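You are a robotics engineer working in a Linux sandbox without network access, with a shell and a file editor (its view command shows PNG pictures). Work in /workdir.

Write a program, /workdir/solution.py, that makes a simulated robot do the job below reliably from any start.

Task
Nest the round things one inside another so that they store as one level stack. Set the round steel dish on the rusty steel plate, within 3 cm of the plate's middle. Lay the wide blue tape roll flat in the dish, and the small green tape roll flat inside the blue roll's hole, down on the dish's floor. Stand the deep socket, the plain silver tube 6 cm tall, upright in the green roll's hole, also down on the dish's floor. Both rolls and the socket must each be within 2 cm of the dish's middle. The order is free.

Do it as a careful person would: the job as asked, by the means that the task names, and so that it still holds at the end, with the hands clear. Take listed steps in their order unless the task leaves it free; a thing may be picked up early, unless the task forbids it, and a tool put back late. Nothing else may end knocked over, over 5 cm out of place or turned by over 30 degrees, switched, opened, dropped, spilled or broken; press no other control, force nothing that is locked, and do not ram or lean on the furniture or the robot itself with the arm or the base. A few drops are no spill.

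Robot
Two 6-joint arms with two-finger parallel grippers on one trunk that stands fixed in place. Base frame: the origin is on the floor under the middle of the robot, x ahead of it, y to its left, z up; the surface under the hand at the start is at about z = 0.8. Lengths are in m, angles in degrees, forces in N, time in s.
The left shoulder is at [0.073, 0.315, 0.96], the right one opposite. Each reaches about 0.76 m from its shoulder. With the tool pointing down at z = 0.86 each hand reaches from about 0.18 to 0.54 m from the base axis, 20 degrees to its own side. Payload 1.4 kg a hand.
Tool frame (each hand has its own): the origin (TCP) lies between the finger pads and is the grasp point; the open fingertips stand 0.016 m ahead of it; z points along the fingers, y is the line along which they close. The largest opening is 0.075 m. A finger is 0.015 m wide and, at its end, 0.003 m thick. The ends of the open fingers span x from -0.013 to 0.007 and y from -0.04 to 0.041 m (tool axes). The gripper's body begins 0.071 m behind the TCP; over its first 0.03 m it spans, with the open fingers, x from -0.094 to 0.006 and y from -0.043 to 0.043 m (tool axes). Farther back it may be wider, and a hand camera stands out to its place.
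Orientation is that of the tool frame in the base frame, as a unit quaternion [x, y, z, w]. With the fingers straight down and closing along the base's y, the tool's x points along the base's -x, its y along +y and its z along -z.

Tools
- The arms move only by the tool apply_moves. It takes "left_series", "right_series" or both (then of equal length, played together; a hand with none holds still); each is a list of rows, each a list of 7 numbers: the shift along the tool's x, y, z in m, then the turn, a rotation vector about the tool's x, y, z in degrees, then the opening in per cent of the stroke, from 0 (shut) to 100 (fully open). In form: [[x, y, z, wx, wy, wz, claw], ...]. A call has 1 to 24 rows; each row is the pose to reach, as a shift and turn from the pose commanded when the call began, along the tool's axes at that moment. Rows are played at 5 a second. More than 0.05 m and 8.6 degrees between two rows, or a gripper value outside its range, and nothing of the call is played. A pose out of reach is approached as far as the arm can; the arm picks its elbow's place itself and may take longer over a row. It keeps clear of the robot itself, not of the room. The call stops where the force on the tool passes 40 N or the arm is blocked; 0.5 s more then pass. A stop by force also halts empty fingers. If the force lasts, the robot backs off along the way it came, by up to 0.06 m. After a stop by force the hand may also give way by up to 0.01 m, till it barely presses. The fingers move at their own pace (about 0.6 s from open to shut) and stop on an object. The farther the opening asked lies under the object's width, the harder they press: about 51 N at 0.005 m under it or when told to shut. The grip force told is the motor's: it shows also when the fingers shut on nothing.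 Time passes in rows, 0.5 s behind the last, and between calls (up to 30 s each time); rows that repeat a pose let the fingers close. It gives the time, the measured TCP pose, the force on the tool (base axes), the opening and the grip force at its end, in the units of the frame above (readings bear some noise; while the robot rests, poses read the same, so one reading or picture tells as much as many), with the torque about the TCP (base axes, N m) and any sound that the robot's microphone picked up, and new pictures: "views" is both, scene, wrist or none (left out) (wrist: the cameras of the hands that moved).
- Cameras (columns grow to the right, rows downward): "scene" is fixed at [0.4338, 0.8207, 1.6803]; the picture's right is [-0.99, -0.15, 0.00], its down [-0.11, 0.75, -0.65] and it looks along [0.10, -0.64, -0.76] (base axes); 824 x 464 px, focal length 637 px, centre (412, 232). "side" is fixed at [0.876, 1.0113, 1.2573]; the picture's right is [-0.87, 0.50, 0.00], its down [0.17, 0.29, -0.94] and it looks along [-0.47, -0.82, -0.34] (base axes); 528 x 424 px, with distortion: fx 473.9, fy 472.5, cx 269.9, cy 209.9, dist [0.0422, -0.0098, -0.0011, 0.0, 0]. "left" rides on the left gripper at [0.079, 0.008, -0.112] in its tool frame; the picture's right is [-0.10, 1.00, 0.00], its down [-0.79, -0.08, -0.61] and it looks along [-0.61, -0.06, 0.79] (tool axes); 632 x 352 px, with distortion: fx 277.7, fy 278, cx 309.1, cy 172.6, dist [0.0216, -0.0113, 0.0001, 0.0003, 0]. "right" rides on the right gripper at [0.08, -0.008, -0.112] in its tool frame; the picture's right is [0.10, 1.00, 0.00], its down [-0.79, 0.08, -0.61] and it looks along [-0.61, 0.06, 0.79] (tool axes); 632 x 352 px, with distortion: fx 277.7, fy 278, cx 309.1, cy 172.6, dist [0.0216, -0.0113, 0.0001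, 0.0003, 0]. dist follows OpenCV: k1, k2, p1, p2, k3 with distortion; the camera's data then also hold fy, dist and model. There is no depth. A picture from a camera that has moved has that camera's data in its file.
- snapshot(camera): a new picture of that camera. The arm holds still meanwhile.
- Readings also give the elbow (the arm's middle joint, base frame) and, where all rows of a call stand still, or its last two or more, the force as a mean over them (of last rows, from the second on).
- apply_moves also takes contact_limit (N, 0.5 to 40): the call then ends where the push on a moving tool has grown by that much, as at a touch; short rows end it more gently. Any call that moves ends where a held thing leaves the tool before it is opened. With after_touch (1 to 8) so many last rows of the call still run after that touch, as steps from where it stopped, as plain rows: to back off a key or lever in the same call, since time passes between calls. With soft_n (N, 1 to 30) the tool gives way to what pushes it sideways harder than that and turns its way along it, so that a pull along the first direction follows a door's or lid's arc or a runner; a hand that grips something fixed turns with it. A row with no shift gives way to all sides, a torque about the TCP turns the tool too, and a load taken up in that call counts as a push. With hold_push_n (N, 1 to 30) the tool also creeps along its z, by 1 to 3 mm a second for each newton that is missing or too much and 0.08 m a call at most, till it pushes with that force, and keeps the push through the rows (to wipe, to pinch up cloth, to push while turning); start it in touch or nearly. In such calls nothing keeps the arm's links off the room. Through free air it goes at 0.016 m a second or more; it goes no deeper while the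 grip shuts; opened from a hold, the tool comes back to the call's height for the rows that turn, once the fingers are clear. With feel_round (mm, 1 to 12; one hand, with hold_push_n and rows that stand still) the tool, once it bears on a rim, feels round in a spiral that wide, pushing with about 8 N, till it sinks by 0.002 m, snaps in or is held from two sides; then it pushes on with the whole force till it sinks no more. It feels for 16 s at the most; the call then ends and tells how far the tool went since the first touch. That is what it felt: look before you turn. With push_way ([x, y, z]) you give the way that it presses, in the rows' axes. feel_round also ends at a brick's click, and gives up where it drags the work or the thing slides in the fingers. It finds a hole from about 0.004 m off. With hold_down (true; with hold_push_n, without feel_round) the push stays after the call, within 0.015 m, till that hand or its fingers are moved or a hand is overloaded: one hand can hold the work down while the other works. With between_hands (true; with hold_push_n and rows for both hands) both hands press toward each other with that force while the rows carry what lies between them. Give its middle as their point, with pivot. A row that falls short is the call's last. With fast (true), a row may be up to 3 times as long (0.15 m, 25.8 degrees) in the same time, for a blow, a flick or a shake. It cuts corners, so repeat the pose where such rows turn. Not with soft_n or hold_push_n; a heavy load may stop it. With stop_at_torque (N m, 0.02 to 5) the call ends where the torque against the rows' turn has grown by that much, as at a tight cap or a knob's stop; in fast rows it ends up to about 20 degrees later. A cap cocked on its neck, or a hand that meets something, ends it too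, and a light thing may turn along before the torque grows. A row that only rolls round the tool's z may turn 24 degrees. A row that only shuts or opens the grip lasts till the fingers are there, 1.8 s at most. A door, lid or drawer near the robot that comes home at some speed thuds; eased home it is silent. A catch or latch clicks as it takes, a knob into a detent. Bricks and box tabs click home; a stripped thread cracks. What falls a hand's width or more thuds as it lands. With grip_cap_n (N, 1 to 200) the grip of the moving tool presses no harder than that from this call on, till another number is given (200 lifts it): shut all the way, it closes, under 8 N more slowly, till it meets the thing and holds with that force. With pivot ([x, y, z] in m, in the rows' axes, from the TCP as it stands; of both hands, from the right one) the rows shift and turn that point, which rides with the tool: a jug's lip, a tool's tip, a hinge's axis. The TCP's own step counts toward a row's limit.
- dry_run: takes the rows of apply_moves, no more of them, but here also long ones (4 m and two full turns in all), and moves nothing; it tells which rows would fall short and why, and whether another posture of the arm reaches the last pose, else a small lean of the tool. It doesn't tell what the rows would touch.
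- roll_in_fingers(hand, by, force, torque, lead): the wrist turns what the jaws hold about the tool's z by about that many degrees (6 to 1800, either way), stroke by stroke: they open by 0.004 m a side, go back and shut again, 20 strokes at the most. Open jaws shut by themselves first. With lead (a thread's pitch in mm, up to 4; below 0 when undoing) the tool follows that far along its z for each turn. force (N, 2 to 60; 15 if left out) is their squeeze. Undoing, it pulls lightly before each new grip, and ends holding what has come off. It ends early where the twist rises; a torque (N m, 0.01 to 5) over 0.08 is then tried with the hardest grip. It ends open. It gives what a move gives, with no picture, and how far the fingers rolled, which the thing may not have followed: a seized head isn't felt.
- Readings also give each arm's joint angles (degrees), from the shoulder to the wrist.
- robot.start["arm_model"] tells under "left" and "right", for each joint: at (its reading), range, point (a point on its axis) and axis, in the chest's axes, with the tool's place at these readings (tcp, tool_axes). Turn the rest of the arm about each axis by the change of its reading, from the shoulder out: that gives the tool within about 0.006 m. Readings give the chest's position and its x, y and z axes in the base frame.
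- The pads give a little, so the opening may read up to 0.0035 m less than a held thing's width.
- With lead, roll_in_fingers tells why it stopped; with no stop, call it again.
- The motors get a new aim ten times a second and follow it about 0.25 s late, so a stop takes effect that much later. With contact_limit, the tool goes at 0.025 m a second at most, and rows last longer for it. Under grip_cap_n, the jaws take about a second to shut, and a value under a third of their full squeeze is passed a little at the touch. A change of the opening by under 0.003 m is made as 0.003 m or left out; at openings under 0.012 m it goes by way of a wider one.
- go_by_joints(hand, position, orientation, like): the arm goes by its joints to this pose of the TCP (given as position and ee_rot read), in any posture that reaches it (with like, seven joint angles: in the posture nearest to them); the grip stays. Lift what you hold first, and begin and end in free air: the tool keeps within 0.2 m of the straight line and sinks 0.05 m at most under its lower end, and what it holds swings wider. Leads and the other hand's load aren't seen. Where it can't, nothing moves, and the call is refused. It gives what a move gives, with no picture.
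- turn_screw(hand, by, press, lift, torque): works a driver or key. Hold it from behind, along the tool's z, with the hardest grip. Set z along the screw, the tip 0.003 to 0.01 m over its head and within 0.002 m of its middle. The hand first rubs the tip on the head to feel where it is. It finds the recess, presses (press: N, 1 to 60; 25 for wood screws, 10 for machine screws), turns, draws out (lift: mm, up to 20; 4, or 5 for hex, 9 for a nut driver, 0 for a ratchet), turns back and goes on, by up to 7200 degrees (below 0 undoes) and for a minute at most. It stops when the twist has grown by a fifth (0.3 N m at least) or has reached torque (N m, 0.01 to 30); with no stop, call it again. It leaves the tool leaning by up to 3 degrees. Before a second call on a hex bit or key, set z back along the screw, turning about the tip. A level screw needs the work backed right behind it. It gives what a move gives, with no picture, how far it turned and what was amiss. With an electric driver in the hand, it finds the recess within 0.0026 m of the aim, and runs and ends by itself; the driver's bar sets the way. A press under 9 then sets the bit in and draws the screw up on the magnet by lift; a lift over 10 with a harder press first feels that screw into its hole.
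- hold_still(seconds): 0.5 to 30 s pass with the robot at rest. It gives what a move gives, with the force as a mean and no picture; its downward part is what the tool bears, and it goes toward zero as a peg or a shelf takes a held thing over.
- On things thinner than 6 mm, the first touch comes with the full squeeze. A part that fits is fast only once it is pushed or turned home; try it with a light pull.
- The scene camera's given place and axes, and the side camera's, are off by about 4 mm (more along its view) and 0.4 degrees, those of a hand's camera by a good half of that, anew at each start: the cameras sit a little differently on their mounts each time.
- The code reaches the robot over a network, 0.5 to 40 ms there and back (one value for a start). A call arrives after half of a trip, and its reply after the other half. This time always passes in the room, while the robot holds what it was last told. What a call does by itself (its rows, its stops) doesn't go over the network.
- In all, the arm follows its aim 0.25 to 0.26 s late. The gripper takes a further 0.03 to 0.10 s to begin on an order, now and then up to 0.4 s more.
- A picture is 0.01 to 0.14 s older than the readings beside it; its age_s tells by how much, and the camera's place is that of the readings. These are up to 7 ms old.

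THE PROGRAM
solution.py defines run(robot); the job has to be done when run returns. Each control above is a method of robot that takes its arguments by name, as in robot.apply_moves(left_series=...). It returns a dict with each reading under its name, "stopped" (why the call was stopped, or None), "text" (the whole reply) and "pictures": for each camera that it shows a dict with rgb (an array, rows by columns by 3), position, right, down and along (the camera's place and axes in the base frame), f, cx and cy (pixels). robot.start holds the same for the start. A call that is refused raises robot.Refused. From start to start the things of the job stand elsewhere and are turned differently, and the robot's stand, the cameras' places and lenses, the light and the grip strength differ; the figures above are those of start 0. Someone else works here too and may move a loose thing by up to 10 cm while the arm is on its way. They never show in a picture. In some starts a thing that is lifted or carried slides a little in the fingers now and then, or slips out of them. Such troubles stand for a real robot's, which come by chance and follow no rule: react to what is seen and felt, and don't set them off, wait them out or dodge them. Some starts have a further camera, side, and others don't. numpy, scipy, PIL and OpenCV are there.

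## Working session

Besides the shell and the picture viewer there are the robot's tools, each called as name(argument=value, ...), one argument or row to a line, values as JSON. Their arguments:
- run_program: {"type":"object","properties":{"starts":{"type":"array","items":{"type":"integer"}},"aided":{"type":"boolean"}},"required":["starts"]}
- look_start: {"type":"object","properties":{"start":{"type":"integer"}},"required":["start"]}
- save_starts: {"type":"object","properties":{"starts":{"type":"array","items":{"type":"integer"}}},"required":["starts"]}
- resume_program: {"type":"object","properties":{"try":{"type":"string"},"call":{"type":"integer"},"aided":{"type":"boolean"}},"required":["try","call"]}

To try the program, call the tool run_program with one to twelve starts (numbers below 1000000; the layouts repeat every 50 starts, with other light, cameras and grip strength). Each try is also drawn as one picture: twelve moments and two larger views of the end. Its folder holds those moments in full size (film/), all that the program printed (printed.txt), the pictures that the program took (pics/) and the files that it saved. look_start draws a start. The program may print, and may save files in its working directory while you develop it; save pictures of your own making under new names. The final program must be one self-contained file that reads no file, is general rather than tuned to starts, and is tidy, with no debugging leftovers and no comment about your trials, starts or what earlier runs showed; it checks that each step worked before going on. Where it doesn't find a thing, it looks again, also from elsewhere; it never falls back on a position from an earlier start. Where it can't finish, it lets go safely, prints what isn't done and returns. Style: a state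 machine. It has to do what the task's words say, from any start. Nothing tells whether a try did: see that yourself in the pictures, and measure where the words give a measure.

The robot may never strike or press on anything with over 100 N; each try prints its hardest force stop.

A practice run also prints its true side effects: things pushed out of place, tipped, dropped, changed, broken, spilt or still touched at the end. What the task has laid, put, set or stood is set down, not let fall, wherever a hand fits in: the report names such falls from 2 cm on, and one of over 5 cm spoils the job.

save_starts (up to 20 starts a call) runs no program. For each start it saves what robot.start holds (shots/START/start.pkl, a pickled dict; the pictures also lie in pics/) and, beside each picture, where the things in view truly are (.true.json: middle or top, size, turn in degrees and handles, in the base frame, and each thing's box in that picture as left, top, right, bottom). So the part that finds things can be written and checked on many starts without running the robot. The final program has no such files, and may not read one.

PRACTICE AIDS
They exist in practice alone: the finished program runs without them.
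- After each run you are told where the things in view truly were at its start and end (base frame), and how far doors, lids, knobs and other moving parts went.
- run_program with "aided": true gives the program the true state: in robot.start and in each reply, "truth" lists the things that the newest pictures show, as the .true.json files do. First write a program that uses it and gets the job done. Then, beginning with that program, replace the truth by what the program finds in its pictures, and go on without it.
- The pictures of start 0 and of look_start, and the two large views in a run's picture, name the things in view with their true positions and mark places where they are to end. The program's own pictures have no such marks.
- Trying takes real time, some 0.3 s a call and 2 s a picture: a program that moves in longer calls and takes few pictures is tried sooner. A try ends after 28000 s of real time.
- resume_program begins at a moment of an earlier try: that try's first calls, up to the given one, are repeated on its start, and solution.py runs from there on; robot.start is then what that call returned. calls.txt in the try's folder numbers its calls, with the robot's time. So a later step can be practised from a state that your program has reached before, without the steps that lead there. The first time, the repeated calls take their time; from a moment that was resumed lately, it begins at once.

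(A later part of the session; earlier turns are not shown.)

```bash
cd /workdir && cat src/f_job.py
```

```text
# ---------------------------------------------------------------- the job

ROUNDS = 10    # of planning for each thing
SURVEYS = 3


class State(Enum):
    SURVEY = auto()
    CHOOSE = auto()
    PLAN = auto()
    DRAG = auto()
    GRASP = auto()
    PLACE = auto()
    SEEK = auto()
    CHECK = auto()
    RECOVER = auto()
    FINISH = auto()
    END = auto()


@dataclass
class Transfer:
    cost: float
    arm: Arm
    grasp: Grasp
    pick: np.ndarray           # the turn about the thing's axis at which it is taken
    spot: np.ndarray = None    # where it is set down for a new grasp, if not in its nest
    attempts: int = 0          # at setting it down


class Job:
    def __init__(self, robot):
        self.robot = robot
        self.arms = [Arm(robot, side) for side in ("left", "right")]
        self.scene = self.thing = self.transfer = None
        self.surveyed = False
        self.wary = False    # whether the last setback came close to the box
        self.doubted = None  # the pose that the last close look did not bear out
        self.seen_by = {}    # the arm whose camera last measured each thing
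        self.nested = set()
        self.rounds = dict.fromkeys(ORDER, 0)
        self.surveys = self.setbacks = 0

    def run(self):
        state = State.SURVEY
        while state is not State.END:
            try:
                state = getattr(self, state.name.lower())()
            except Exception as trouble:    # a setback or a refused call; whatever it is, the hand has to be freed
                print(f"{state.name.lower()}: {trouble}")
                self.setbacks += getattr(trouble, "weight", 1)
                overdue = self.setbacks - PATIENCE
                state = State.RECOVER if overdue < 4 else State.FINISH if overdue < 7 else State.END
        left = [shape.name for shape in ORDER if shape not in self.nested]
        print("Not in place: " + ", ".join(left) if left else "All four things are nested on the plate.")

    # ---- moving

    def go(self, posture, opening=None):
        if opening is not None and not self.arm.load:
            self.arm.opening = opening
        if not self.arm.travel(posture, self.scene.obstacles(self.arm)):
            raise Setback(f"no clear way for the {self.arm.side} arm")

    def park(self, arm):
        self.arm = arm
        if np.abs(arm.joints - PARKED).max() > 5:
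            self.go(PARKED)

    def take_up(self, arm):
        """Makes an arm the working one and has the other out of its way."""
        for other in self.arms:
            if other is not arm:
                self.park(other)
        self.arm = arm

    def let_go(self, pose):
        """Opens the fingers and notes where the thing is left."""
        self.arm.load, self.seen_by[self.thing] = None, None
        self.scene.put(self.thing, pose)
        if self.thing is SOCKET:
            self.scene.unpacked = not self.scene.boxed(pose)
        self.arm.grip(self.transfer.grasp.release)

    # ---- looking

    def fixed_views(self):
        return [View(self.robot.snapshot(camera=name)["pictures"][name])
                for name in ("scene", "side") if name in self.robot.start["pictures"]]

    def visit(self, postures, count):
        """Yields the views from so many of the postures, passing over those to which there is no clear way."""
        arm = self.arm
        if not arm.load:
            arm.opening = STROKE
        reached = (posture for posture in itertools.islice(postures, count + 3)
                   if arm.travel(posture, self.scene.obstacles(arm)))
        for _ in itertools.islice(reached, count):
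            yield arm.view()

    def looks(self, point, size, count):
        return self.visit(self.scene.lookouts(self.arm, point, size), count)

    def sight(self, shape, view, near):
        there = self.scene.sight(shape, view, near)
        self.seen_by[shape] = self.arm if there else None
        return there

    def clues(self, shape):
        """Points to look at for a thing, and how often: where it was, where the fixed cameras have it, all over."""
        scene = self.scene
        in_box = [carry(scene.furniture[CARTON], [-0.11, y, CARTON.height + 0.015])
                  for y in (0.11, -0.05) if shape is SOCKET and not scene.unpacked]
        if shape in scene.poses:
            yield scene.top(shape), 2
        elif in_box:
            yield in_box[0], 2
        if shape is PLATE and DISH in scene.poses and scene.poses[DISH][2, 3] > TABLE + 0.006:
            scene.forget(shape)
            yield scene.poses[DISH][:3, 3], 3
        if not self.arm.load:
            self.park(self.arm)
        for view in self.fixed_views():
            scene.forget(shape)
            if scene.spot(shape, [view]):
                yield scene.top(shape), 2
        on_bench = [np.array([scene.edge + x, y, TABLE + 0.02])
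                    for x, y in ((0.15, 0.3), (0.38, 0.3), (0.15, 0.1), (0.15, -0.1), (0.15, -0.3), (0.15, 0.5))]
        for point in on_bench + in_box:
            scene.forget(shape)
            yield point, 1
        scene.forget(shape)

    def locate(self, shape, arm=None):
        """Looks for a thing with a hand's camera till it is found, and has a second look if it is off to a side."""
        for point, count in self.clues(shape):
            self.take_up(arm or self.arms[int(point[1] < -0.08 and point[2] < SHELF)])
            for _ in range(3):
                if not any(self.sight(shape, view, point) for view in self.looks(point, shape.reach, count)):
                    break
                aim, point, count = point, self.scene.top(shape), 2
                if np.linalg.norm(point - aim) < 0.05:
                    return
        raise Setback(f"the {shape.name} is not to be found", VAIN_SEARCH)

    def find_bore(self):
        """Looks along the fallen socket to tell its open end from its closed one, and returns its pose."""
        scene, arm, pose = self.scene, self.arm, self.scene.poses[SOCKET]
        middle = carry(pose, SOCKET.height / 2 * UP)
        postures = (posture for posture in scene.lookouts(arm, middle, SOCKET.reach)
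                    if 0.52 < abs(facing(pose, carry(arm.tool_at(posture), CAMERA))) < 0.8)
        for view in self.visit(postures, 2):
            if scene.spot_fallen(view, middle):
                ends = [scene.poses[SOCKET], scene.poses[SOCKET] @ END_OVER_END]
                away, toward = sorted(ends, key=lambda end: facing(end, view.eye))
                scene.put(SOCKET, toward if shows_bore(view, toward) else away)
                return scene.poses[SOCKET]
        raise Setback("the ends of the fallen socket are not to be told apart")

    def confirm(self, pose):
        """Measures the thing from close by; tells whether it is still about where the plan has it.

        This look may be too slanted to tell, so it is overruled once the thing is found in the same place again.
        """
        doubted, self.doubted = self.doubted, None
        if self.sight(self.thing, self.arm.view(), pose[:3, 3]):
            change = difference(self.scene.poses[self.thing], pose)
            if np.linalg.norm(change[:3]) < 0.015 and np.linalg.norm(change[3:]) < 10:
                return True
        if doubted is not None and apart(doubted, pose) < 0.012:
            self.scene.put(self.thing, pose)
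        else:
            self.doubted = pose
        return self.doubted is None

    def inspect(self, view):
        """Measures how the thing lies in the fingers; tells whether it is seen there."""
        arm = self.arm
        (thing, pose), = arm.held()
        axes, pad, solids = np.kron(np.eye(2), arm.tool[:3, :3]), carry(arm.tool, PAD), self.scene.standing(thing)
        found = fit(thing, pose, [view], solids, axes * [0.002, 0.001, 0.002, 2, 1.5, 1.5], about=pad)
        if found.share < 0.8 or found.strayed > 3:
            swing = [1.5, 2, 1.5] if thing is SOCKET else [4, 7, 3]
            slid = fit_widely(thing, raised(pose, -0.006), view, solids, axes * [0.006, 0.001, 0.008, *swing], pad)
            found = slid if slid.share > found.share + 0.05 or found.strayed > 3 else found
        seen = found.share > 0.6 and found.shown > 0.2
        if seen:
            arm.load = thing, inverse(arm.tool) @ found.pose
        return seen

    def holding(self):
        """Whether the thing is in the fingers. The dish's wall is too thin for their opening to tell."""
        gripping = abs(self.arm.width - self.transfer.grasp.width) < 0.006
        return gripping and (self.inspect(self.arm.view()) or self.thing is not DISH)

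    def calibrate(self, arm, middle):
        """Looks at the bench from several sides and corrects the arm's readings by its grain."""
        self.take_up(arm)
        scene, pictures, postures = self.scene, [], []
        for view in self.visit(scene.outlooks(arm, middle), 8):
            pictures.append(view.picture)
            postures.append(arm.joints)
        arm.find_fingers(pictures)
        views = [arm.view(*entry) for entry in zip(pictures, postures)]
        grains = [grain(view, scene.standing()) for view in views]
        matches = {(i, j): match(grains[i], grains[j]) for i, j in itertools.combinations(range(len(views)), 2)}
        if sum(len(pairs) > 0 for pairs in matches.values()) < 4:
            raise Setback(f"the {arm.side} hand sees too little of the bench")
        arm.calibrate(np.array(postures), np.array([view.eye for view in views]), matches)
        return [arm.view(*entry) for entry in zip(pictures, postures)]

    # ---- planning

    def neighbours(self, pose):
        """The parts of the stack among which the fingers have to work at a pose."""
        poses = self.scene.poses
        if DISH in poses and apart(pose, poses[DISH]) < DISH.floor_radius:
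            return DISH, PLATE, *self.scene.contents()
        return (PLATE,) if pose[2, 3] > TABLE + 0.008 and not fallen(pose) else ()

    def holds(self, arm, pose):
        """The grasps that an arm can have on the thing at a pose, each with its cost and turn; the best first."""
        scene, thing, near, holds = self.scene, self.thing, self.neighbours(pose), []
        solids = scene.obstacles(arm, thing, *near)
        if thing is DISH and BLUE in near:
            solids.append((replace(BLUE, outer=BLUE.outer - 0.004), scene.poses[BLUE]))
        if not scene.boxed(pose):
            berth = 0.05 if self.wary else 0.01
            widened = replace(CARTON, length=CARTON.length + berth, width=CARTON.width + berth)
            solids.append((widened, scene.furniture[CARTON]))
        for grasp in rim_grasps(pose) if scene.boxed(pose) else side_grasps() if fallen(pose) else grasps(thing):
            if set(near) - {thing, PLATE}:
                grasp = replace(grasp, opening=grasp.release)
            cost, pick = best_turn(arm, pose, grasp, grasp.exit, solids)
            if np.isfinite(cost):
                holds.append((cost + grasp.cost, grasp, pick))
        return sorted(holds, key=lambda hold: hold[0])

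    def landing(self, arm, goal, grasp):
        """The cost of setting the thing down at a goal with a grasp, and the best turn for that."""
        solids = self.scene.obstacles(arm, self.thing, *self.neighbours(goal))
        return best_turn(arm, raised(goal, 0.003), grasp, HOVER * UP, solids)

    def direct(self, pose):
        """The best transfer of the thing from a pose into its nest."""
        seat = self.scene.seat(self.thing)
        ways = [Transfer(cost + self.landing(arm, seat, grasp)[0], arm, grasp, pick)
                for arm in self.arms for cost, grasp, pick in self.holds(arm, pose)]
        return min((way for way in ways if np.isfinite(way.cost)), key=lambda way: way.cost, default=None)

    def stopovers(self, arm, pose, cost, grasp, pick, lie=np.eye(4)):
        """Transfers to free spots on the bench."""
        for spot, risk in self.scene.free_spots(self.thing):
            more = self.landing(arm, spot @ lie, grasp)[0] + risk + 3 * apart(spot, pose)
            if np.isfinite(more):
                yield Transfer(cost + more, arm, grasp, pick, spot @ lie)

    def staged(self, pose):
        """The best transfer of the thing to a spot from which it can be put into its nest."""
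        ways = [way for arm in self.arms for hold in self.holds(arm, pose)[:None if fallen(pose) else 3]
                for way in self.stopovers(arm, pose, *hold)]
        return next((way for way in sorted(ways, key=lambda way: way.cost)[:40] if self.direct(way.spot)), None)

    def relaid(self, pose):
        """The best transfer of the fallen socket to a spot and heading from which it can be stood up."""
        lies = shift(0, 0, SOCKET.outer) @ turn("z", np.arange(0, 360, 45)) @ TOPPLE
        ways = [way for arm in self.arms for hold in self.holds(arm, pose)[:2] for lie in lies
                for way in self.stopovers(arm, pose, *hold, lie)]
        return next((way for way in sorted(ways, key=lambda way: way.cost)[:60:4] if self.staged(way.spot)), None)

    def as_held(self):
        return replace(self.transfer.grasp, tool=inverse(self.arm.load[1]))

    def goal(self):
        """Where the thing is to go. The blue roll leaves more room on the side of the fingers."""
        if self.transfer.spot is not None:
            return self.transfer.spot
        aside = 0.0025 * unit((self.arm.tool - self.arm.held()[0][1])[:3, 3] * LEVEL)
        return shift(aside * (self.thing is BLUE)) @ self.scene.seat(self.thing)

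    def hooks(self, arm, pose):
        """Tool poses, from the thing's place, in which the shut fingers reach into it; the best first."""
        swing, tilt, roll, inset = grid(range(-30, 31, 10), range(26, 63, 4), range(-90, 91, 15), (0.025, 0.015))
        tips = shift(inset - self.thing.inner, 0, self.thing.height - 0.01)
        hooks = turn("z", arm.heading(pose[:3, 3]) + swing) @ tips @ aimed(0, tilt, roll) @ shift(0.001, 0, -0.016)
        joints = arm.joints_for(shift(pose[:3, 3]) @ hooks)
        costs = arm.strain(joints) + (tilt / 25) ** 2 - 400 * inset
        clear = arm.clearance(joints, self.scene.obstacles(arm, self.thing), 0.0) > 0.004
        return [hooks[k] for k in np.argsort(costs) if clear[k] and np.isfinite(costs[k])][:30]

    def pulls(self, arm, pose):
        """Clear ways along which to draw the thing, each with the cost of the grasp at its end."""
        for length, veer in itertools.product((0.06, 0.1, 0.14, 0.19), (0, -20, 20)):
            way = carry(turn("z", arm.heading(pose[:3, 3]) + veer), [-length, 0, 0])
            path = pose[:3, 3] + np.linspace(0.25, 1, 4)[:, None] * way
            if self.scene.room(path, self.thing).min() > self.thing.outer + 0.01:
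                for cost, _, _ in self.holds(arm, shift(0.8 * way) @ pose)[:1]:
                    yield cost + 20 * length, arm, way

    # ---- the states

    def survey(self):
        """Finds the furniture from afar, calibrates both hands and measures it again from close by."""
        left, right = self.arms
        aside, self.surveys = 0.08 * self.surveys, self.surveys + 1
        for arm in self.arms:
            arm.anchor()
            if self.scene is None:
                arm.follow([np.r_[arm.joints[0], PARKED[1:]], PARKED])
            else:
                self.park(arm)
        views, glance = self.fixed_views(), (right.picture(), right.joints)

        def pail(solids, close=()):
            return find_pail([views[0], right.view(*glance), *close[:2]], solids)

        self.scene = scene = Scene(self.arms, find_carton(views, pail([])))
        rough = scene.furniture[PAIL] = pail(scene.standing())
        for shape in (BLUE, GREEN, DISH, PLATE):
            scene.spot(shape, views)
        scene.furniture[PAIL] = shift(0.09 * unit((right.base - rough[:3, 3]) * LEVEL)) @ rough    # to be safe
        close = self.calibrate(right, aside - 0.12)
        scene.furniture[PAIL] = pail(scene.standing(PAIL), close)
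        close += self.calibrate(left, aside + 0.2)
        scene.furnish(measure_carton(scene.furniture[CARTON], close, scene.standing(CARTON)))
        scene.furniture[PAIL] = pail(scene.standing(PAIL), close)
        for shape in (BLUE, GREEN, DISH, PLATE):
            scene.spot(shape, close)
        self.surveyed = True
        return State.CHOOSE

    def choose(self):
        waiting = [shape for shape in ORDER if shape not in self.nested]
        if not waiting or self.setbacks >= PATIENCE or self.rounds[waiting[0]] >= ROUNDS:
            return State.FINISH
        self.thing = waiting[0]
        self.rounds[self.thing] += 1
        return State.PLAN

    def plan(self):
        scene, thing, nest = self.scene, self.thing, NEST[self.thing]
        for shape in (*([] if thing is DISH else [DISH]), nest, thing):
            if not self.seen_by.get(shape) or shape not in scene.poses:
                self.locate(shape)
        if scene.in_nest(thing):
            self.nested.add(thing)
            return State.CHOOSE
        pose = scene.poses[thing]
        if fallen(pose):
            pose = self.find_bore()
            self.transfer = self.staged(pose) or self.relaid(pose)
        else:
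            self.transfer = (None if scene.boxed(pose) else self.direct(pose)) or self.staged(pose)
        if not self.transfer:
            return State.DRAG
        self.take_up(self.transfer.arm)
        if thing is DISH and self.seen_by[nest] is not self.arm:
            self.locate(nest, self.arm)
        if (scene.boxed(pose) or self.doubted is not None) and self.seen_by[thing] is not self.arm:
            self.locate(thing, self.arm)
        return State.GRASP

    def drag(self):
        """Hooks the shut fingers into a thing that is out of reach and draws it to where it can be grasped."""
        scene, thing = self.scene, self.thing
        pose = scene.poses[thing]
        pulls = [pull for arm in self.arms for pull in self.pulls(arm, pose)] if thing is not SOCKET else []
        for _, arm, way in sorted(pulls, key=lambda pull: pull[0]):
            path = shift(pose[:3, 3] + np.linspace(0, 1, 5)[:, None] * way)
            for hook in self.hooks(arm, pose):
                joints = arm.joints_for(np.concatenate([path, raised(path[[0, -1]], 0.03)]) @ hook)
                if np.isfinite(arm.strain(joints)).all() \
                        and arm.clearance(joints, scene.obstacles(arm, thing), 0.0).min() > 0.003:
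                    self.pull(arm, hook, way)
                    return State.CHOOSE
        raise Setback(f"no grasp fits the {thing.name} where it is")

    def pull(self, arm, hook, way):
        poses, thing = self.scene.poses, self.thing
        self.take_up(arm)
        self.go(arm.joints_for(raised(shift(poses[thing][:3, 3]) @ hook, 0.03)), 0.0)
        if self.confirm(poses[thing]):
            tool = shift(poses[thing][:3, 3]) @ hook
            arm.settle(raised(tool, 0.016))
            arm.glide(tool)
            for part in (0.33, 0.67, 1):
                arm.glide(shift(part * way) @ tool, free=False)
            arm.settle(shift(0.96 * way + 0.035 * UP) @ tool, 0.005, (1, 1, 1))
            self.scene.put(thing, shift(way) @ poses[thing])
            self.seen_by[thing] = None

    def grasp(self):
        scene, thing, arm, grasp = self.scene, self.thing, self.arm, self.transfer.grasp
        hold, pose = self.transfer.pick @ grasp.tool, scene.poses[thing]
        back = edgewise(pose @ hold, grasp.exit)
        self.go(arm.joints_for(shift(back) @ pose @ hold), grasp.opening)
        if not scene.boxed(pose) and not self.confirm(pose):
            return State.CHOOSE
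        tool = scene.poses[thing] @ hold
        arm.settle(shift(0.55 * back) @ tool)
        arm.glide(tool)
        arm.settle(tool)
        if arm.miss(tool) > 0.007:
            raise Setback(f"the fingers do not get round the {thing.name}")
        arm.grip(0.0)
        if abs(arm.width - grasp.width) > 0.006:
            raise Setback(f"the fingers closed to {arm.width} m, not on the {thing.name}")
        scene.forget(thing)
        arm.load = thing, inverse(hold)
        arm.glide(shift(grasp.exit) @ arm.tool)
        arm.settle(shift(grasp.exit) @ tool, 0.006, (1, 1, 1))
        if scene.boxed(pose):
            arm.rise(0.025)
        if not self.holding():
            raise Setback(f"the {thing.name} is not in the fingers")
        return State.PLACE

    def place(self):
        scene, thing, arm, transfer = self.scene, self.thing, self.arm, self.transfer
        nest = NEST[thing] if transfer.spot is None else None
        transfer.attempts += 1
        cost, put = self.landing(arm, self.goal(), self.as_held())
        if not np.isfinite(cost):
            raise Setback(f"the {thing.name} cannot be set down as it is held")

        def tool(height):
            return raised(self.goal(), height) @ put @ inverse(arm.load[1])

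        self.go(arm.joints_for(tool(HOVER)))
        borne_out = not nest or transfer.attempts > 1
        for height in (HOVER, 0.03):
            arm.settle(tool(height), 0.003)
            view = arm.view()
            self.inspect(view)
            seen, missed = scene.measure_stack(view) if nest else ((), ())
            borne_out = nest in seen or (borne_out and nest not in missed)
            if nest in missed:
                break
        if not borne_out:
            arm.glide(tool(HOVER))
            return State.SEEK
        if nest and thing is not DISH:
            arm.settle(tool(0.025), 0.0012, (1, 1, 0.3))
        arm.glide(tool(0.006), 0.006)
        if arm.tool[2, 3] < tool(0.012)[2, 3]:
            arm.settle(tool(0.005), 0.002, (1, 1, 0))
        arm.glide(tool(-0.002 if nest else -0.005), 0.004, free=False)
        seen = self.inspect(arm.view())
        (_, pose), = arm.held()
        down = pose[2, 3] < self.goal()[2, 3] + 0.009 and abs(slope(pose) - slope(self.goal())) < 9
        if not down and (nest or (seen and transfer.attempts < 5)):
            raise Setback(f"the {thing.name} does not go down level")
        arm.relax()
        self.let_go(pose)
        above = shift(edgewise(arm.tool, HOVER * UP)) @ arm.tool
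        arm.glide(above, 0.008)
        arm.settle(above, 0.012, (1, 1, 1))
        return State.CHECK

    def seek(self):
        """Looks for the nest with the load in hand. If the stack has been moved, the load has to wait on the bench."""
        base = PLATE if self.thing is DISH else DISH
        before = self.scene.poses[base]
        self.locate(base, self.arm)
        if self.transfer.attempts >= 3 or (base is DISH and apart(before, self.scene.poses[base]) > 0.008):
            self.set_aside()
        return State.PLACE

    def set_aside(self):
        ways = self.stopovers(self.arm, self.arm.tool, 0.0, self.as_held(), self.transfer.pick)
        self.transfer.spot = min(ways, key=lambda way: way.cost, default=self.transfer).spot

    def check(self):
        """Looks at the stack from up to three sides and notes what is well nested."""
        scene = self.scene
        expected, self.nested = self.nested | set(filter(scene.in_nest, ORDER)), set()
        if not expected:
            return State.CHOOSE
        if DISH not in scene.poses:
            self.locate(DISH)
        point = scene.top(DISH)
        for view in self.looks(point, DISH.outer - 0.03, 3):
            if self.sight(DISH, view, point):
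                seen, missed = scene.measure_stack(view)
                doubts = (expected - seen) | (missed & {PLATE})
                if doubts:
                    lost = {shape for shape in (*ORDER, PLATE)
                            if shape in doubts and not scene.sight(shape, view, point)}
                    seen = scene.measure_stack(view)[0] - ({DISH} if PLATE in lost else set())
                self.nested |= {shape for shape in seen & expected if scene.in_nest(shape)}
            if self.nested == expected:
                break
        for shape in expected:
            self.seen_by[shape] = self.arm if shape in self.nested else None
        if DISH not in self.nested:
            self.seen_by[PLATE] = None
        return State.CHOOSE

    def recover(self):
        """Frees the hand, finds out whether it still holds the thing and picks the way on."""
        arm, scene, transfer = self.arm, self.scene, self.transfer
        if not self.surveyed:
            return State.SURVEY if self.surveys < SURVEYS else State.FINISH
        self.wary = arm.clearance(arm.joints, [(CARTON, scene.furniture[CARTON])]) < 0.015 and not arm.load
        arm.grip(arm.opening if arm.load or arm.opening > 0 else arm.width + 0.008)
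        if arm.load and not self.holding():
            (_, pose), = arm.held()
            self.let_go(shift(*pose[:2, 3], SHELF if scene.boxed(raised(pose, -0.08)) else TABLE))
        if arm.clearance(arm.joints, scene.obstacles(arm)) < 0.012:
            arm.rise(HOVER)
        arm.anchor()
        self.seen_by.clear()
        if not arm.load:
            return State.CHECK
        if transfer.attempts >= 2 or self.setbacks >= PATIENCE or NEST[self.thing] not in scene.poses:
            self.set_aside()
        return State.PLACE

    def unload(self):
        """Lowers the load onto whatever is under it and lets go."""
        arm = self.arm
        for _ in range(6):
            skin = carry(arm.held()[0][1], self.thing.skin())
            gap = min(skin[:, 2].min() - TABLE, self.scene.room(skin, self.thing).min())
            arm.glide(raised(arm.tool, -max(gap, 0)), free=False)
        arm.relax()
        self.let_go(arm.held()[0][1])
        arm.rise(HOVER)

    def finish(self):
        if self.arm.load:
            self.unload()
        for arm in self.arms if self.scene else ():
            self.park(arm)
        return State.END


def run(robot):
    Job(robot).run()
```

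```bash
cd /workdir && cat br.sh lg.sh; ./br.sh 030_start429 255 402 2>&1 | cut -c1-220 | head -150
```

```text
#!/bin/bash
# br.sh RUN from to [pattern]: very brief log
./lg.sh $1 ${2:-0} ${3:-9999} | grep -E "${4:-==|plan |!!|STOP|nested|MOVED}" | sed -e 's/moved \[[^]]*\]//;s/ t[0-9]*\]/]/;s/TRUE err/E/;s/share /s/;s/shown /v/;s/slope /sl/;s/  */ /g' | cut -c1-130
#!/bin/bash
# lg.sh RUN_startS [from] [to]: brief log (no search fits with poor share)
f=/workdir/runs/$1/log.txt
awk -v a=${2:-0} -v b=${3:-99999} '{n=substr($1,2)+0; if(n>=a&&n<=b)print}' $f | sed -e 's/ r[0-9]*\]/]/' -e 's/  */ /g' -e 's/\[ /[/g' -e 's/steel //;s/rusty //;s/ roll//' | cut -c1-190
[256] == CHECK socket
[264] nested ['dish', 'green', 'blue roll']
[264] == CHOOSE socket
[264] == PLAN socket
[267] plan left cost 1.6 tilt 15 spot None q [-17.6 10. 123.3 28.6 91.4 -4.7]
[267] == GRASP socket
[274] == PLACE socket
[280] == SEEK socket
[282] == PLACE socket
[294] !! place: the socket does not go down level
[294] == RECOVER socket
[298] == PLACE socket
[309] == CHECK socket
[316] nested ['dish', 'green', 'blue roll']
[316] == CHOOSE socket
[316] == PLAN socket
[318] plan left cost 1.6 tilt 15 spot None q [8.2 26.6 100.6 34.2 91.5 -3.7]
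[318] == GRASP socket
[325] == PLACE socket
[331] == SEEK socket
[333] == PLACE socket
[341] !! place: the socket does not go down level
[341] == RECOVER socket
[346] == PLACE socket
[357] == CHECK socket
[364] nested ['dish', 'green', 'blue roll']
[364] == CHOOSE socket
[364] == PLAN socket
[366] plan left cost 1.6 tilt 15 spot None q [8.1 26.5 100.9 34.1 91.4 -3.9]
[366] == GRASP socket
[374] == PLACE socket
[380] == SEEK socket
[382] == PLACE socket
[393] == CHECK socket
[400] nested ['dish', 'green', 'blue roll', 'socket']
[400] == CHOOSE socket
[400] == FINISH socket
[402] !! All four things are nested on the plate.
```

```bash
cd /workdir && ./lg.sh 030_start429 170 300 | cut -c1-170 | head -190
```

```text
[170 t337] hand socket [170] at [588.3 199.3 827. ] slope 0.4 share 0.93 shown 0.43 moved [0.2 0. -0.3] TRUE err [-2.5 -1.5 -1. ] 1
[171 t339] settled [583.9 200.5 866.6] err [-1.4 -0.2 -1. -0.2 0.4 0. ]
[173 t341] hand socket [173] at [591.9 198.6 798.8] slope 0.6 share 0.82 shown 0.43 moved [-0.2 -0.2 0.1] TRUE err [-3.4 -1.3 -1.2] 1
[175 t344] grip 0.044 width 0.0443
[176 t346] settled [585.2 199.5 905.6] err [-0.5 -0. 0. 0.1 -0.1 -0.1]
[176 t346] == CHECK socket
[177 t351] travel left [329.4 6.8 927.7] tilt 10 dq [-0.1 0.1 0.1 -0.3 -0.1 -0. ]
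[178 t351] fit dish [178] at [345.7 -15.9 811.9] slope 0.4 share 0.78 shown 0.81 moved [-0.8 -0.1 -0.1] TRUE err [-3.2 -1. -0.1] 0
[178 t351] fit dish [178] at [345.7 -15.9 811.8] slope 0.3 share 0.78 shown 0.81 moved [0. -0. -0.2] TRUE err [-3.2 -1. -0.2] 0
[178 t351] seat green [178] at [350.5 -24.5 826.1] slope 0.2 share 0.77 shown 0.87 moved [0.2 -1.6 0.3] TRUE err [-1.5 -5.5 0.6] 0
[178 t351] seat blue [178] at [350.4 -26. 826.1] slope 0.2 share 0.66 shown 1.00 moved [0.7 0.1 0.4] TRUE err [-1.6 -7. 0.6] 0
[178 t351] fit plate [178] at [344.9 -18.1 800. ] slope 0.0 share 0.94 shown 0.13 moved [-3.9 -6.5 -0. ] TRUE err [-2.1 -4.1 -0. ] 0
[178 t351] fit blue [178] at [347.9 -21.5 830.5] slope 1.0 share 0.94 shown 0.96 moved [-1.8 4.5 4.7] TRUE err [-4.1 -2.3 5. ] 0
[178 t351] fit dish [178] at [345.8 -15.9 811.8] slope 0.3 share 0.78 shown 0.81 moved [0. 0. -0.2] TRUE err [-3.2 -1. -0.2] 0
[178 t351] seat green [178] at [350.5 -24.6 826. ] slope 0.3 share 0.76 shown 0.88 moved [-0. -0.1 0.2] TRUE err [-1.4 -5.6 0.5] 0
[178 t351] seat blue [178] at [350.2 -25.6 826.4] slope 0.2 share 0.72 shown 1.00 moved [2.2 -4.2 0.6] TRUE err [-1.9 -6.7 0.9] 0
[178 t351] fit plate [178] at [344.9 -18.1 800. ] slope 0.0 share 0.94 shown 0.13 moved [-3.9 -6.5 -0. ] TRUE err [-2.1 -4.1 -0. ] 0
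[178 t351] nested ['dish', 'green', 'blue roll']
[178 t351] == CHOOSE socket
[178 t351] == PLAN socket
[179 t357] travel left [566.3 205.1 924.9] tilt 20 dq [0. 0.1 -0.4 0.2 0.1 -0.3]
[180 t357] fit socket [180] at [592.5 198. 799.8] slope 0.4 share 0.84 shown 0.95 moved [0.5 -0.6 -0.2] TRUE err [-2.8 -2. -0.2] 0
[180 t357] plan left cost 2.4 tilt 25 spot None q [12.4 47.8 67.3 36.5 95. 4.6]
[180 t357] == GRASP socket
[181 t362] travel left [583.6 198.7 888.8] tilt 25 dq [0. 0.2 0.4 0.2 -0. 0.1]
[182 t362] fit socket [182] at [594.6 198. 799.1] slope 0.3 share 0.84 shown 0.95 moved [2.1 0. -0.9] TRUE err [-0.4 -1.9 -0.9] 0
[184 t364] settled [589. 198.7 872.8] err [1.2 -0.2 -0.4 -0.1 -0.2 -0.1]
[185 t366] settled [589. 198.7 848.1] err [0.1 -0.1 2.7 -0.2 -0.1 -0.1]
[186 t367] grip 0.0 width 0.0227
[187 t370] settled [589. 198.7 893.1] err [-2.5 1.3 -5.2 0. 0.9 -0. ]
[188 t370] hand socket [188] at [590.2 199.9 837.3] slope 1.2 share 0.73 shown 0.61 moved [-1. 0.6 -2.4] TRUE err [-0.1 0. 1.3] 1
[188 t370] wide socket [188] at [590.5 199.8 837. ] slope 1.5 share 0.74 shown 0.61 moved [-0.8 0.5 3.3] TRUE err [0.2 -0. 1. ] 1
[188 t370] == PLACE socket
[189 t373] STOP stopped in row 6 (left hand): the held thing left the tool; the commanded pose is now the measured one
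[189 t373] !! place: the left arm stopped: stopped in row 6 (left hand): the held thing left the tool; the commanded pose is now the measured one
[189 t373] == RECOVER socket
[190 t374] grip 0.0 width 0.0
[191 t375] grip 0.04 width 0.04
[192 t376] == CHECK socket
[193 t381] travel left [328.4 4.8 929.7] tilt 10 dq [0.2 0. 0. -0.4 0.1 0.2]
[194 t381] fit dish [194] at [345.9 -15.8 811.9] slope 0.4 share 0.81 shown 0.84 moved [0.2 0. -0.1] TRUE err [-3.1 -1. -0.1] 0
[194 t381] fit dish [194] at [346. -15.9 811.8] slope 0.4 share 0.82 shown 0.84 moved [0.1 -0. -0.2] TRUE err [-3. -1. -0.2] 0
[194 t381] seat green [194] at [350.6 -24.8 826. ] slope 0.4 share 0.77 shown 0.87 moved [-0.1 -0.2 0.2] TRUE err [-1.4 -5.9 0.5] 0
[194 t381] seat blue [194] at [350.6 -26.5 826. ] slope 0.4 share 0.62 shown 1.00 moved [0.2 -0.8 0.3] TRUE err [-1.5 -7.5 0.5] 0
[194 t381] fit plate [194] at [344.7 -18.2 800. ] slope 0.0 share 0.88 shown 0.12 moved [-4.2 -6.6 0. ] TRUE err [-2.3 -4.2 0. ] 0
[194 t381] fit blue [194] at [347.9 -21.8 830.5] slope 0.9 share 0.88 shown 0.97 moved [-2.4 3.8 4.8] TRUE err [-4.1 -2.7 5. ] 0
[194 t381] fit dish [194] at [345.9 -15.9 811.9] slope 0.4 share 0.82 shown 0.84 moved [-0.1 -0. -0.1] TRUE err [-3.1 -1. -0.1] 0
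[194 t381] seat green [194] at [350.5 -24.8 826. ] slope 0.3 share 0.75 shown 0.88 moved [0. 0. 0.2] TRUE err [-1.5 -5.8 0.5] 0
[194 t381] seat blue [194] at [350.3 -26. 826.3] slope 0.3 share 0.66 shown 0.99 moved [2.4 -4.2 0.5] TRUE err [-1.8 -7.1 0.8] 0
[194 t381] fit plate [194] at [344.7 -18.2 800. ] slope 0.0 share 0.88 shown 0.12 moved [-4.2 -6.6 0. ] TRUE err [-2.3 -4.2 0. ] 0
[195 t385] travel left [336.5 12.5 928.6] tilt 10 dq [0. -0. 0.4 -0.1 -0.1 0.1]
[196 t385] fit dish [196] at [346.1 -16.4 813. ] slope 0.6 share 0.86 shown 0.81 moved [0.2 -0.5 1. ] TRUE err [-2.9 -1.6 1. ] 0
[196 t385] fit dish [196] at [346.1 -16.4 813. ] slope 0.6 share 0.87 shown 0.81 moved [0. -0. 1.] TRUE err [-2.9 -1.6 1. ] 0
[196 t385] seat green [196] at [348.6 -26. 827.1] slope 0.5 share 0.75 shown 0.88 moved [-2.1 -0.6 0.2] TRUE err [-3.4 -7. 1.6] 0
[196 t385] seat blue [196] at [349.5 -22.8 827.2] slope 0.5 share 0.69 shown 0.96 moved [1.5 -0.5 0.3] TRUE err [-2.5 -3.9 1.7] 0
[196 t385] fit plate [196] at [341.3 -20.6 800. ] slope 0.0 share 1.00 shown 0.15 moved [-7.6 -8.9 0. ] TRUE err [-5.7 -6.6 0. ] 0
[196 t385] fit blue [196] at [348.3 -21.9 831.8] slope 0.8 share 0.83 shown 0.95 moved [0.2 0.4 4.9] TRUE err [-3.7 -2.8 6.3] 0
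[196 t385] fit dish [196] at [346.1 -16.4 813. ] slope 0.6 share 0.87 shown 0.81 moved [-0. 0. 1.] TRUE err [-2.9 -1.6 1. ] 0
[196 t385] seat green [196] at [348.5 -26. 827.1] slope 0.5 share 0.74 shown 0.88 moved [-0. -0. 0.2] TRUE err [-3.5 -7.1 1.6] 0
[196 t385] seat blue [196] at [349.4 -22.7 827.2] slope 0.5 share 0.70 shown 0.96 moved [1.2 -0.8 0.3] TRUE err [-2.6 -3.8 1.7] 0
[196 t385] fit plate [196] at [341.3 -20.6 800. ] slope 0.0 share 1.00 shown 0.15 moved [-7.6 -8.9 0. ] TRUE err [-5.7 -6.6 0. ] 0
[198 t394] travel left [317.3 -10.5 929.3] tilt 10 dq [-0.1 -0.1 0.3 -0. 0.1 -0.3]
[199 t394] fit dish [199] at [347.4 -14.4 813.1] slope 0.4 share 0.79 shown 0.81 moved [1.3 2. 1.1] TRUE err [-1.6 0.8 1.1] 0
[199 t394] fit dish [199] at [350.5 -11.7 811. ] slope 1.0 share 0.77 shown 0.81 moved [3.1 2.7 -1. ] TRUE err [1.2 3.1 -1. ] 0
[199 t394] seat green [199] at [354.8 -19. 825.2] slope 1.1 share 0.80 shown 0.87 moved [2.1 2.3 0.3] TRUE err [2.7 -0.2 -0.3] 0
[199 t394] seat blue [199] at [353.5 -16.7 825.3] slope 1.3 share 0.60 shown 1.00 moved [1.1 0.5 0.3] TRUE err [1.3 2.1 -0.2] 0
[199 t394] fit plate [199] at [348.2 -11.1 799.5] slope 0.2 share 0.93 shown 0.38 moved [-0.7 0.6 -0.5] TRUE err [1.2 3. -0.5] 0
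[199 t394] fit blue [199] at [350.4 -18.5 830.3] slope 0.6 share 0.97 shown 1.00 moved [-2. -1.2 5.4] TRUE err [-1.7 0.6 4.8] 0
[199 t394] fit dish [199] at [350.8 -11.6 810.9] slope 0.9 share 0.76 shown 0.81 moved [0.3 0. -1.1] TRUE err [1.5 3.2 -1.1] 0
[199 t394] seat green [199] at [354.8 -19.1 825.2] slope 1.0 share 0.81 shown 0.88 moved [-0.2 -0.1 0.2] TRUE err [2.7 -0.2 -0.3] 0
[199 t394] seat blue [199] at [353.7 -16.7 825.3] slope 1.1 share 0.61 shown 1.00 moved [2.9 1.5 0.4] TRUE err [1.5 2.1 -0.2] 0
[199 t394] fit plate [199] at [348.2 -11.1 799.5] slope 0.2 share 0.93 shown 0.38 moved [-0. -0. -0.5] TRUE err [1.2 2.9 -0.5] 0
[199 t394] nested ['dish', 'green']
[199 t394] == CHOOSE socket
[199 t394] == PLAN blue
[200 t398] travel left [320.5 17.2 954.6] tilt 10 dq [-0.1 0.3 0.1 -0.1 0.1 0.3]
[201 t398] fit blue [201] at [350.2 -20.2 829.7] slope 1.0 share 0.92 shown 1.00 moved [-0.5 -1.9 4.8] TRUE err [-1.9 -1.1 4.2] 0
[201 t398] plan left cost 2.4 tilt 25 spot None q [52.3 24.2 98.6 31. 104.2 26.1]
[201 t398] == CHOOSE blue
[201 t398] == PLAN socket
[202 t403] travel left [523.9 220.7 925.6] tilt 20 dq [-0. 0.1 -0.5 -0.3 -0.1 -0.2]
[203 t403] fit socket [203] at [550.1 220.1 800.2] slope 0.1 share 0.09 shown 0.95 moved [6. 11.9 0.2] TRUE err [-58.8 -55.9 18.2] 90
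[203 t403] fit socket [203] at [575.1 251.6 800.2] slope 0.0 share 0.39 shown 0.95 moved [-0.5 2.9 0.2] TRUE err [-33.9 -24.4 18.2] 90
[204 t406] travel left [580.4 298.5 877.5] tilt 20 dq [0.1 0.3 -0.8 0.5 -0. 0.1]
[207 t416] travel left [559.1 322. 900.7] tilt 20 dq [0. -0.3 0.3 -0. -0.1 0.1]
[208 t416] plan left cost 7.8 tilt 58 spot [565.3 250. ] q [-11.7 58.1 65.1 46.1 59.8 91.9]
[208 t416] == GRASP socket
[210 t430] travel left [593.6 286.1 865.3] tilt 32 dq [-0. 0.1 0.3 -0.1 -0.1 -0.1]
[212 t433] settled [602. 285.2 847.5] err [0.8 -0.1 2.3 -0.1 -0. 0. ]
[216 t438] settled [604.1 285.8 823. ] err [-1.2 0.7 -2.3 -0.1 0.3 0.1]
[217 t439] grip 0.0 width 0.0227
[218 t442] STOP stopped in row 8 (left hand): the held thing left the tool; the commanded pose is now the measured one
[218 t442] !! grasp: the left arm stopped: stopped in row 8 (left hand): the held thing left the tool; the commanded pose is now the measured one
[218 t442] == RECOVER socket
[219 t443] grip 0.0 width 0.0
[220 t445] grip 0.04 width 0.04
[221 t445] == CHECK socket
[223 t454] travel left [332.9 9.4 930.4] tilt 10 dq [0.1 0.1 -0.4 0.1 -0. 0. ]
[224 t454] fit dish [224] at [347.7 -16. 811. ] slope 0.3 share 0.82 shown 0.81 moved [-3.1 -4.3 -1. ] TRUE err [-1.4 -1. -1. ] 0
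[224 t454] fit dish [224] at [347.6 -15.9 811.2] slope 0.3 share 0.79 shown 0.81 moved [-0.1 0.1 -0.8] TRUE err [-1.5 -0.9 -0.8] 0
[224 t454] seat green [224] at [351.8 -25.1 825.5] slope 0.4 share 0.74 shown 0.88 moved [0.1 -1.9 0.3] TRUE err [-0.2 -6.1 -0. ] 0
[224 t454] seat blue [224] at [351.4 -26.7 825.6] slope 0.5 share 0.59 shown 1.00 moved [4.2 -2.4 0.4] TRUE err [-0.7 -7.7 0.1] 0
[224 t454] fit plate [224] at [345.9 -17.8 800. ] slope 0.0 share 0.88 shown 0.12 moved [-2.3 -6.7 -0. ] TRUE err [-1.1 -3.8 -0. ] 0
[224 t454] fit blue [224] at [348.9 -21.5 830.8] slope 1.1 share 0.95 shown 1.00 moved [1.7 2.9 5.6] TRUE err [-3.2 -2.2 5.3] 0
[224 t454] fit dish [224] at [347.6 -15.9 811.2] slope 0.3 share 0.77 shown 0.82 moved [-0. -0. -0.8] TRUE err [-1.5 -0.9 -0.8] 0
[224 t454] seat green [224] at [351.8 -25.2 825.4] slope 0.4 share 0.74 shown 0.88 moved [0.1 -0.1 0.2] TRUE err [-0.2 -6.2 -0.1] 0
[224 t454] seat blue [224] at [351.3 -26.6 825.6] slope 0.5 share 0.62 shown 1.00 moved [2.4 -5.1 0.5] TRUE err [-0.8 -7.5 0.1] 0
[224 t454] fit plate [224] at [345.9 -17.8 800. ] slope 0.0 share 0.88 shown 0.12 moved [-2.3 -6.7 -0. ] TRUE err [-1.1 -3.8 -0. ] 0
[225 t459] travel left [340.9 17.4 927.2] tilt 10 dq [-0.1 -0.2 0.7 -0.4 -0. 0.2]
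[226 t459] fit dish [226] at [345.7 -16.4 813.1] slope 0.5 share 0.90 shown 0.78 moved [-1.9 -0.5 1.1] TRUE err [-3.2 -1.6 1.1] 0
[226 t459] fit dish [226] at [345.7 -16.4 813.1] slope 0.5 share 0.89 shown 0.78 moved [0. -0. 1.1] TRUE err [-3.2 -1.6 1.1] 0
[226 t459] seat green [226] at [348.5 -25.9 827.2] slope 0.5 share 0.76 shown 0.87 moved [-1.6 -0. 0.2] TRUE err [-3.5 -6.9 1.7] 0
[226 t459] seat blue [226] at [349. -22.8 827.4] slope 0.4 share 0.81 shown 0.95 moved [1.9 -0.7 0.3] TRUE err [-2.9 -3.8 1.9] 0
[226 t459] fit plate [226] at [341.3 -20.7 800. ] slope 0.0 share 1.00 shown 0.18 moved [-6.9 -9.6 0. ] TRUE err [-5.7 -6.7 0. ] 0
[226 t459] nested ['dish', 'green', 'blue roll']
[226 t459] == CHOOSE socket
[226 t459] == PLAN socket
[228 t469] travel left [587.6 249.6 925.3] tilt 20 dq [0.1 -0.2 0.1 -0.1 0.1 -0.2]
[229 t469] fit socket [229] at [615.6 251. 799.9] slope 0.1 share 0.11 shown 0.94 moved [1.9 4.3 -0.1] TRUE err [22.6 -51. 17.9] 90
[229 t469] fit socket [229] at [574. 303.5 800. ] slope 0.1 share 0.48 shown 0.38 moved [2.8 5.4 0. ] TRUE err [-19. 1.5 18. ] 90
[229 t469] fit socket [229] at [579.1 272.4 800. ] slope 0.1 share 0.28 shown 0.81 moved [0.9 4.3 0. ] TRUE err [-13.9 -29.6 18. ] 90
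[230 t472] MOVED socket [593. 302. 812.] [544. 295. 812.] yaw -156.0 -36.0 tilt 90
[230 t472] travel left [547. 329. 873.8] tilt 19 dq [-0.1 0.2 0.3 0.2 0.3 0.4]
[232 t476] travel left [522.6 285.1 877.3] tilt 9 dq [-0. 0.3 -0.2 0.6 -0.2 -0.2]
[233 t476] plan left cost 12.9 tilt 74 spot [365.3 400. ] q [-10.8 62.3 50.7 65.3 69.8 39.6]
[233 t476] == GRASP socket
[234 t482] travel left [537.9 311.9 865.1] tilt 22 dq [0. -0.2 0.2 -0.3 0.2 0.3]
[237 t485] settled [539.7 311.8 845.8] err [-1.3 0.2 -1.4 -0.2 0.5 0.2]
[240 t489] settled [544.7 308.2 822.7] err [-0.5 -1.7 0.1 -0.3 0.2 -0. ]
[241 t490] grip 0.0 width 0.0241
[242 t493] settled [544.7 308.2 867.7] err [0.5 -1.4 -3.4 -0. 0. -0.1]
[243 t493] hand socket [243] at [525.6 270.3 853.6] slope 89.4 share 0.66 shown 0.49 moved [0.6 -2.9 -0.5] TRUE err [2.3 -1.8 0.9] 89
[243 t493] wide socket [243] at [522.6 272.3 851.3] slope 88.3 share 0.85 shown 0.55 moved [-2.4 -1. 3.2] TRUE err [-0.4 -0. -0.8] 89
[243 t493] == PLACE socket
[245 t502] travel left [352.1 400.8 884.6] tilt 72 dq [0.1 -0.1 0.3 0.2 0.4 0.5]
[245 t502] settled [353.6 402. 886.6] err [-1.5 -1.2 -2. -0.6 0.6 0.4]
[246 t502] hand socket [246] at [362.2 397. 843.9] slope 1.1 share 0.98 shown 0.48 moved [-1.2 -1.4 1. ] TRUE err [-0.6 3.6 -1.1] 2
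[248 t504] settled [355. 403.1 870.7] err [0.5 2.3 2.1 0.4 -0.4 0.2]
[249 t504] hand socket [249] at [365.6 402.9 832.1] slope 0.7 share 1.00 shown 0.49 moved [-0.5 0.3 0. ] TRUE err [-0.7 3.6 -0.9] 1
[251 t508] settled [355.6 402.8 845.7] err [-1.3 -0.6 -3.3 -0.5 0.2 -0. ]
[253 t510] hand socket [253] at [365.8 401.3 797.4] slope 1.4 share 0.94 shown 0.48 moved [-1.3 1.1 -0.7] TRUE err [-2.7 3.8 -2.6] 0
[255 t512] grip 0.04 width 0.04
[256 t515] settled [356.6 402.3 883.8] err [0.4 0.4 0.9 0.3 -0.2 0.1]
[256 t515] == CHECK socket
[258 t524] travel left [327.9 6.7 930.7] tilt 10 dq [-0.1 -0.1 0.3 -0.2 -0.2 -0.1]
[259 t524] fit dish [259] at [346.6 -15.6 810.8] slope 0.4 share 0.73 shown 0.84 moved [1. 0.8 -1.2] TRUE err [-2.4 -0.8 -1.2] 0
[259 t524] fit dish [259] at [347.8 -18.5 800.7] slope 0.1 share 0.65 shown 0.80 moved [1. 1.2 0.7] TRUE err [-1.2 -3.6 -11.3] 0
[259 t524] fit dish [259] at [336.9 4. 799.8] slope 0.0 share 0.22 shown 0.39 moved [2.1 -4.2 -0.2] TRUE err [-12.1 19. -12.2] 0
[259 t524] fit dish [259] at [346.6 -15.7 810.8] slope 0.4 share 0.75 shown 0.83 moved [-0.6 0.4 -1.2] TRUE err [-2.4 -0.8 -1.2] 0
[259 t524] fit dish [259] at [322.5 19.5 812.1] slope 0.0 share 0.16 shown 0.48 moved [-0.7 -0.4 0.1] TRUE err [-26.5 34.5 0.1] 0
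[259 t524] wide dish [259] at [345. -16.9 816.3] slope 1.8 share 0.99 shown 0.81 moved [-0.7 -0.5 3.1] TRUE err [-3.9 -1.2 4.2] 0
[259 t524] fit dish [259] at [346.6 -15.6 810.8] slope 0.4 share 0.72 shown 0.84 moved [1.6 1.3 -1.2] TRUE err [-2.4 -0.8 -1.2] 0
[259 t524] fit green [259] at [347.7 -21. 830.8] slope 1.8 share 1.00 shown 0.87 moved [-0.2 4.8 0.3] TRUE err [-4.3 -1.7 5.3] 0
[259 t524] fit blue [259] at [347.8 -21.3 830.6] slope 1.7 share 0.95 shown 0.97 moved [-0.6 1.4 0.2] TRUE err [-4.2 -1.9 5.1] 0
[259 t524] fit plate [259] at [344.9 -17.9 800. ] slope 0.0 share 0.94 shown 0.13 moved [-3.3 -6.8 -0. ] TRUE err [-2.1 -3.9 -0. ] 0
[259 t524] fit dish [259] at [346.6 -15.6 810.8] slope 0.4 share 0.74 shown 0.84 moved [1.6 1.3 -1.2] TRUE err [-2.4 -0.8 -1.2] 0
[259 t524] fit dish [259] at [347.5 -19. 801.1] slope 0.1 share 0.66 shown 0.74 moved [0.7 0.8 1.1] TRUE err [-1.5 -4. -10.9] 0
[259 t524] fit dish [259] at [336.7 4. 799.3] slope 0.0 share 0.17 shown 0.37 moved [1.9 -4.2 -0.7] TRUE err [-12.3 19. -12.7] 0
[259 t524] fit dish [259] at [346.6 -15.6 810.7] slope 0.4 share 0.75 shown 0.83 moved [-0.6 -1.6 -1.3] TRUE err [-2.4 -0.8 -1.3] 0
[259 t524] fit dish [259] at [321.8 19.3 812. ] slope 0.0 share 0.19 shown 0.46 moved [-1.4 -0.7 0. ] TRUE err [-27.2 34.3 0. ] 0
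[259 t524] wide dish [259] at [345. -16.9 816.3] slope 1.9 share 0.99 shown 0.81 moved [-0. -0. 0.] TRUE err [-3.9 -1.2 4.2] 0
[259 t524] fit dish [259] at [346.6 -15.6 810.8] slope 0.4 share 0.74 shown 0.84 moved [1.6 1.3 -1.2] TRUE err [-2.5 -0.8 -1.2] 0
[259 t524] seat green [259] at [351. -24.8 825.1] slope 0.4 share 0.74 shown 0.89 moved [1.8 -4.5 0.3] TRUE err [-1.1 -5.8 -0.4] 0
[259 t524] seat blue [259] at [350.8 -26.3 825.2] slope 0.5 share 0.58 shown 1.00 moved [1.5 -5.8 0.5] TRUE err [-1.3 -7.4 -0.3] 0
[259 t524] fit plate [259] at [344.9 -17.9 800. ] slope 0.0 share 0.94 shown 0.13 moved [-3.3 -6.8 -0. ] TRUE err [-2.1 -3.9 -0. ] 0
[260 t530] travel left [336.7 11.9 930.3] tilt 10 dq [0. -0. 0.3 -0. 0. 0.1]
[261 t530] fit dish [261] at [346.2 -16.4 812.6] slope 0.4 share 0.92 shown 0.82 moved [-0.4 -0.7 0.6] TRUE err [-2.8 -1.5 0.6] 0
[261 t530] fit dish [261] at [346.2 -16.3 812.6] slope 0.4 share 0.90 shown 0.82 moved [-0.1 0. 0.6] TRUE err [-2.8 -1.5 0.6] 0
[261 t530] seat green [261] at [348.9 -26. 826.8] slope 0.4 share 0.69 shown 0.90 moved [-1.7 -0.5 0.2] TRUE err [-3.1 -7. 1.3] 0
[261 t530] seat blue [261] at [349.8 -22.5 826.8] slope 0.4 share 0.58 shown 0.96 moved [0.9 -1.2 0.2] TRUE err [-2.3 -3.6 1.3] 0
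[261 t530] fit plate [261] at [341.5 -20.2 800. ] slope 0.0 share 1.00 shown 0.14 moved [-6.7 -9.2 0. ] TRUE err [-5.5 -6.2 0. ] 0
[261 t530] fit green [261] at [348.6 -21.6 831.4] slope 0.4 share 0.98 shown 0.88 moved [-2. 3.8 4.8] TRUE err [-3.4 -2.6 5.9] 0
[261 t530] fit blue [261] at [348.5 -21.7 831.9] slope 0.9 share 0.84 shown 0.96 moved [-0.4 -0.4 5.3] TRUE err [-3.5 -2.5 6.4] 0
[261 t530] fit dish [261] at [346.2 -16.4 812.7] slope 0.4 share 0.91 shown 0.81 moved [-0. -0. 0.7] TRUE err [-2.8 -1.5 0.7] 0
[261 t530] seat green [261] at [348.8 -25.7 827. ] slope 0.3 share 0.72 shown 0.88 moved [0.2 -4.1 0.3] TRUE err [-3.2 -6.8 1.5] 0
[261 t530] seat blue [261] at [349.7 -22.5 826.9] slope 0.4 share 0.65 shown 0.96 moved [1.2 -0.9 0.2] TRUE err [-2.3 -3.6 1.4] 0
[261 t530] fit plate [261] at [341.5 -20.2 800. ] slope 0.0 share 1.00 shown 0.14 moved [-6.7 -9.2 0. ] TRUE err [-5.5 -6.2 0. ] 0
[263 t538] travel left [317. -11.3 930.4] tilt 10 dq [-0.1 -0. 0.2 0. 0.1 -0.2]
[264 t538] fit dish [264] at [347.8 -13.9 814.8] slope 0.3 share 0.91 shown 0.80 moved [1.7 2.5 2.8] TRUE err [-1.1 1. 2.8] 0
[264 t538] fit dish [264] at [347.9 -13.7 814.6] slope 0.4 share 0.89 shown 0.81 moved [0. 0.1 2.6] TRUE err [-1.1 1.1 2.6] 0
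[264 t538] seat green [264] at [351. -18.7 829.1] slope 0.3 share 1.00 shown 0.87 moved [0.7 0.3 0.5] TRUE err [-1. 0.3 3.6] 0
[264 t538] seat blue [264] at [350.5 -18.9 829.7] slope 0.3 share 0.96 shown 1.00 moved [0.2 0.1 1.1] TRUE err [-1.6 0.1 4.2] 0
[264 t538] fit plate [264] at [347.9 -11.7 799.9] slope 0.2 share 0.90 shown 0.36 moved [-0.3 -0.6 -0.1] TRUE err [0.9 2.3 -0.1] 0
[264 t538] nested ['dish', 'green', 'blue roll']
[264 t538] == CHOOSE socket
[264 t538] == PLAN socket
[266 t546] travel left [354. 397.2 928.7] tilt 0 dq [-0.1 0.1 -0.2 -0. -0.1 -0.1]
[267 t546] fit socket [267] at [367.1 399.9 800.4] slope 0.3 share 0.81 shown 0.94 moved [1.3 -1.4 0.4] TRUE err [-0.9 2.8 0.4] 0
[267 t546] plan left cost 1.6 tilt 15 spot None q [-17.6 10. 123.3 28.6 91.4 -4.7]
[267 t546] == GRASP socket
```

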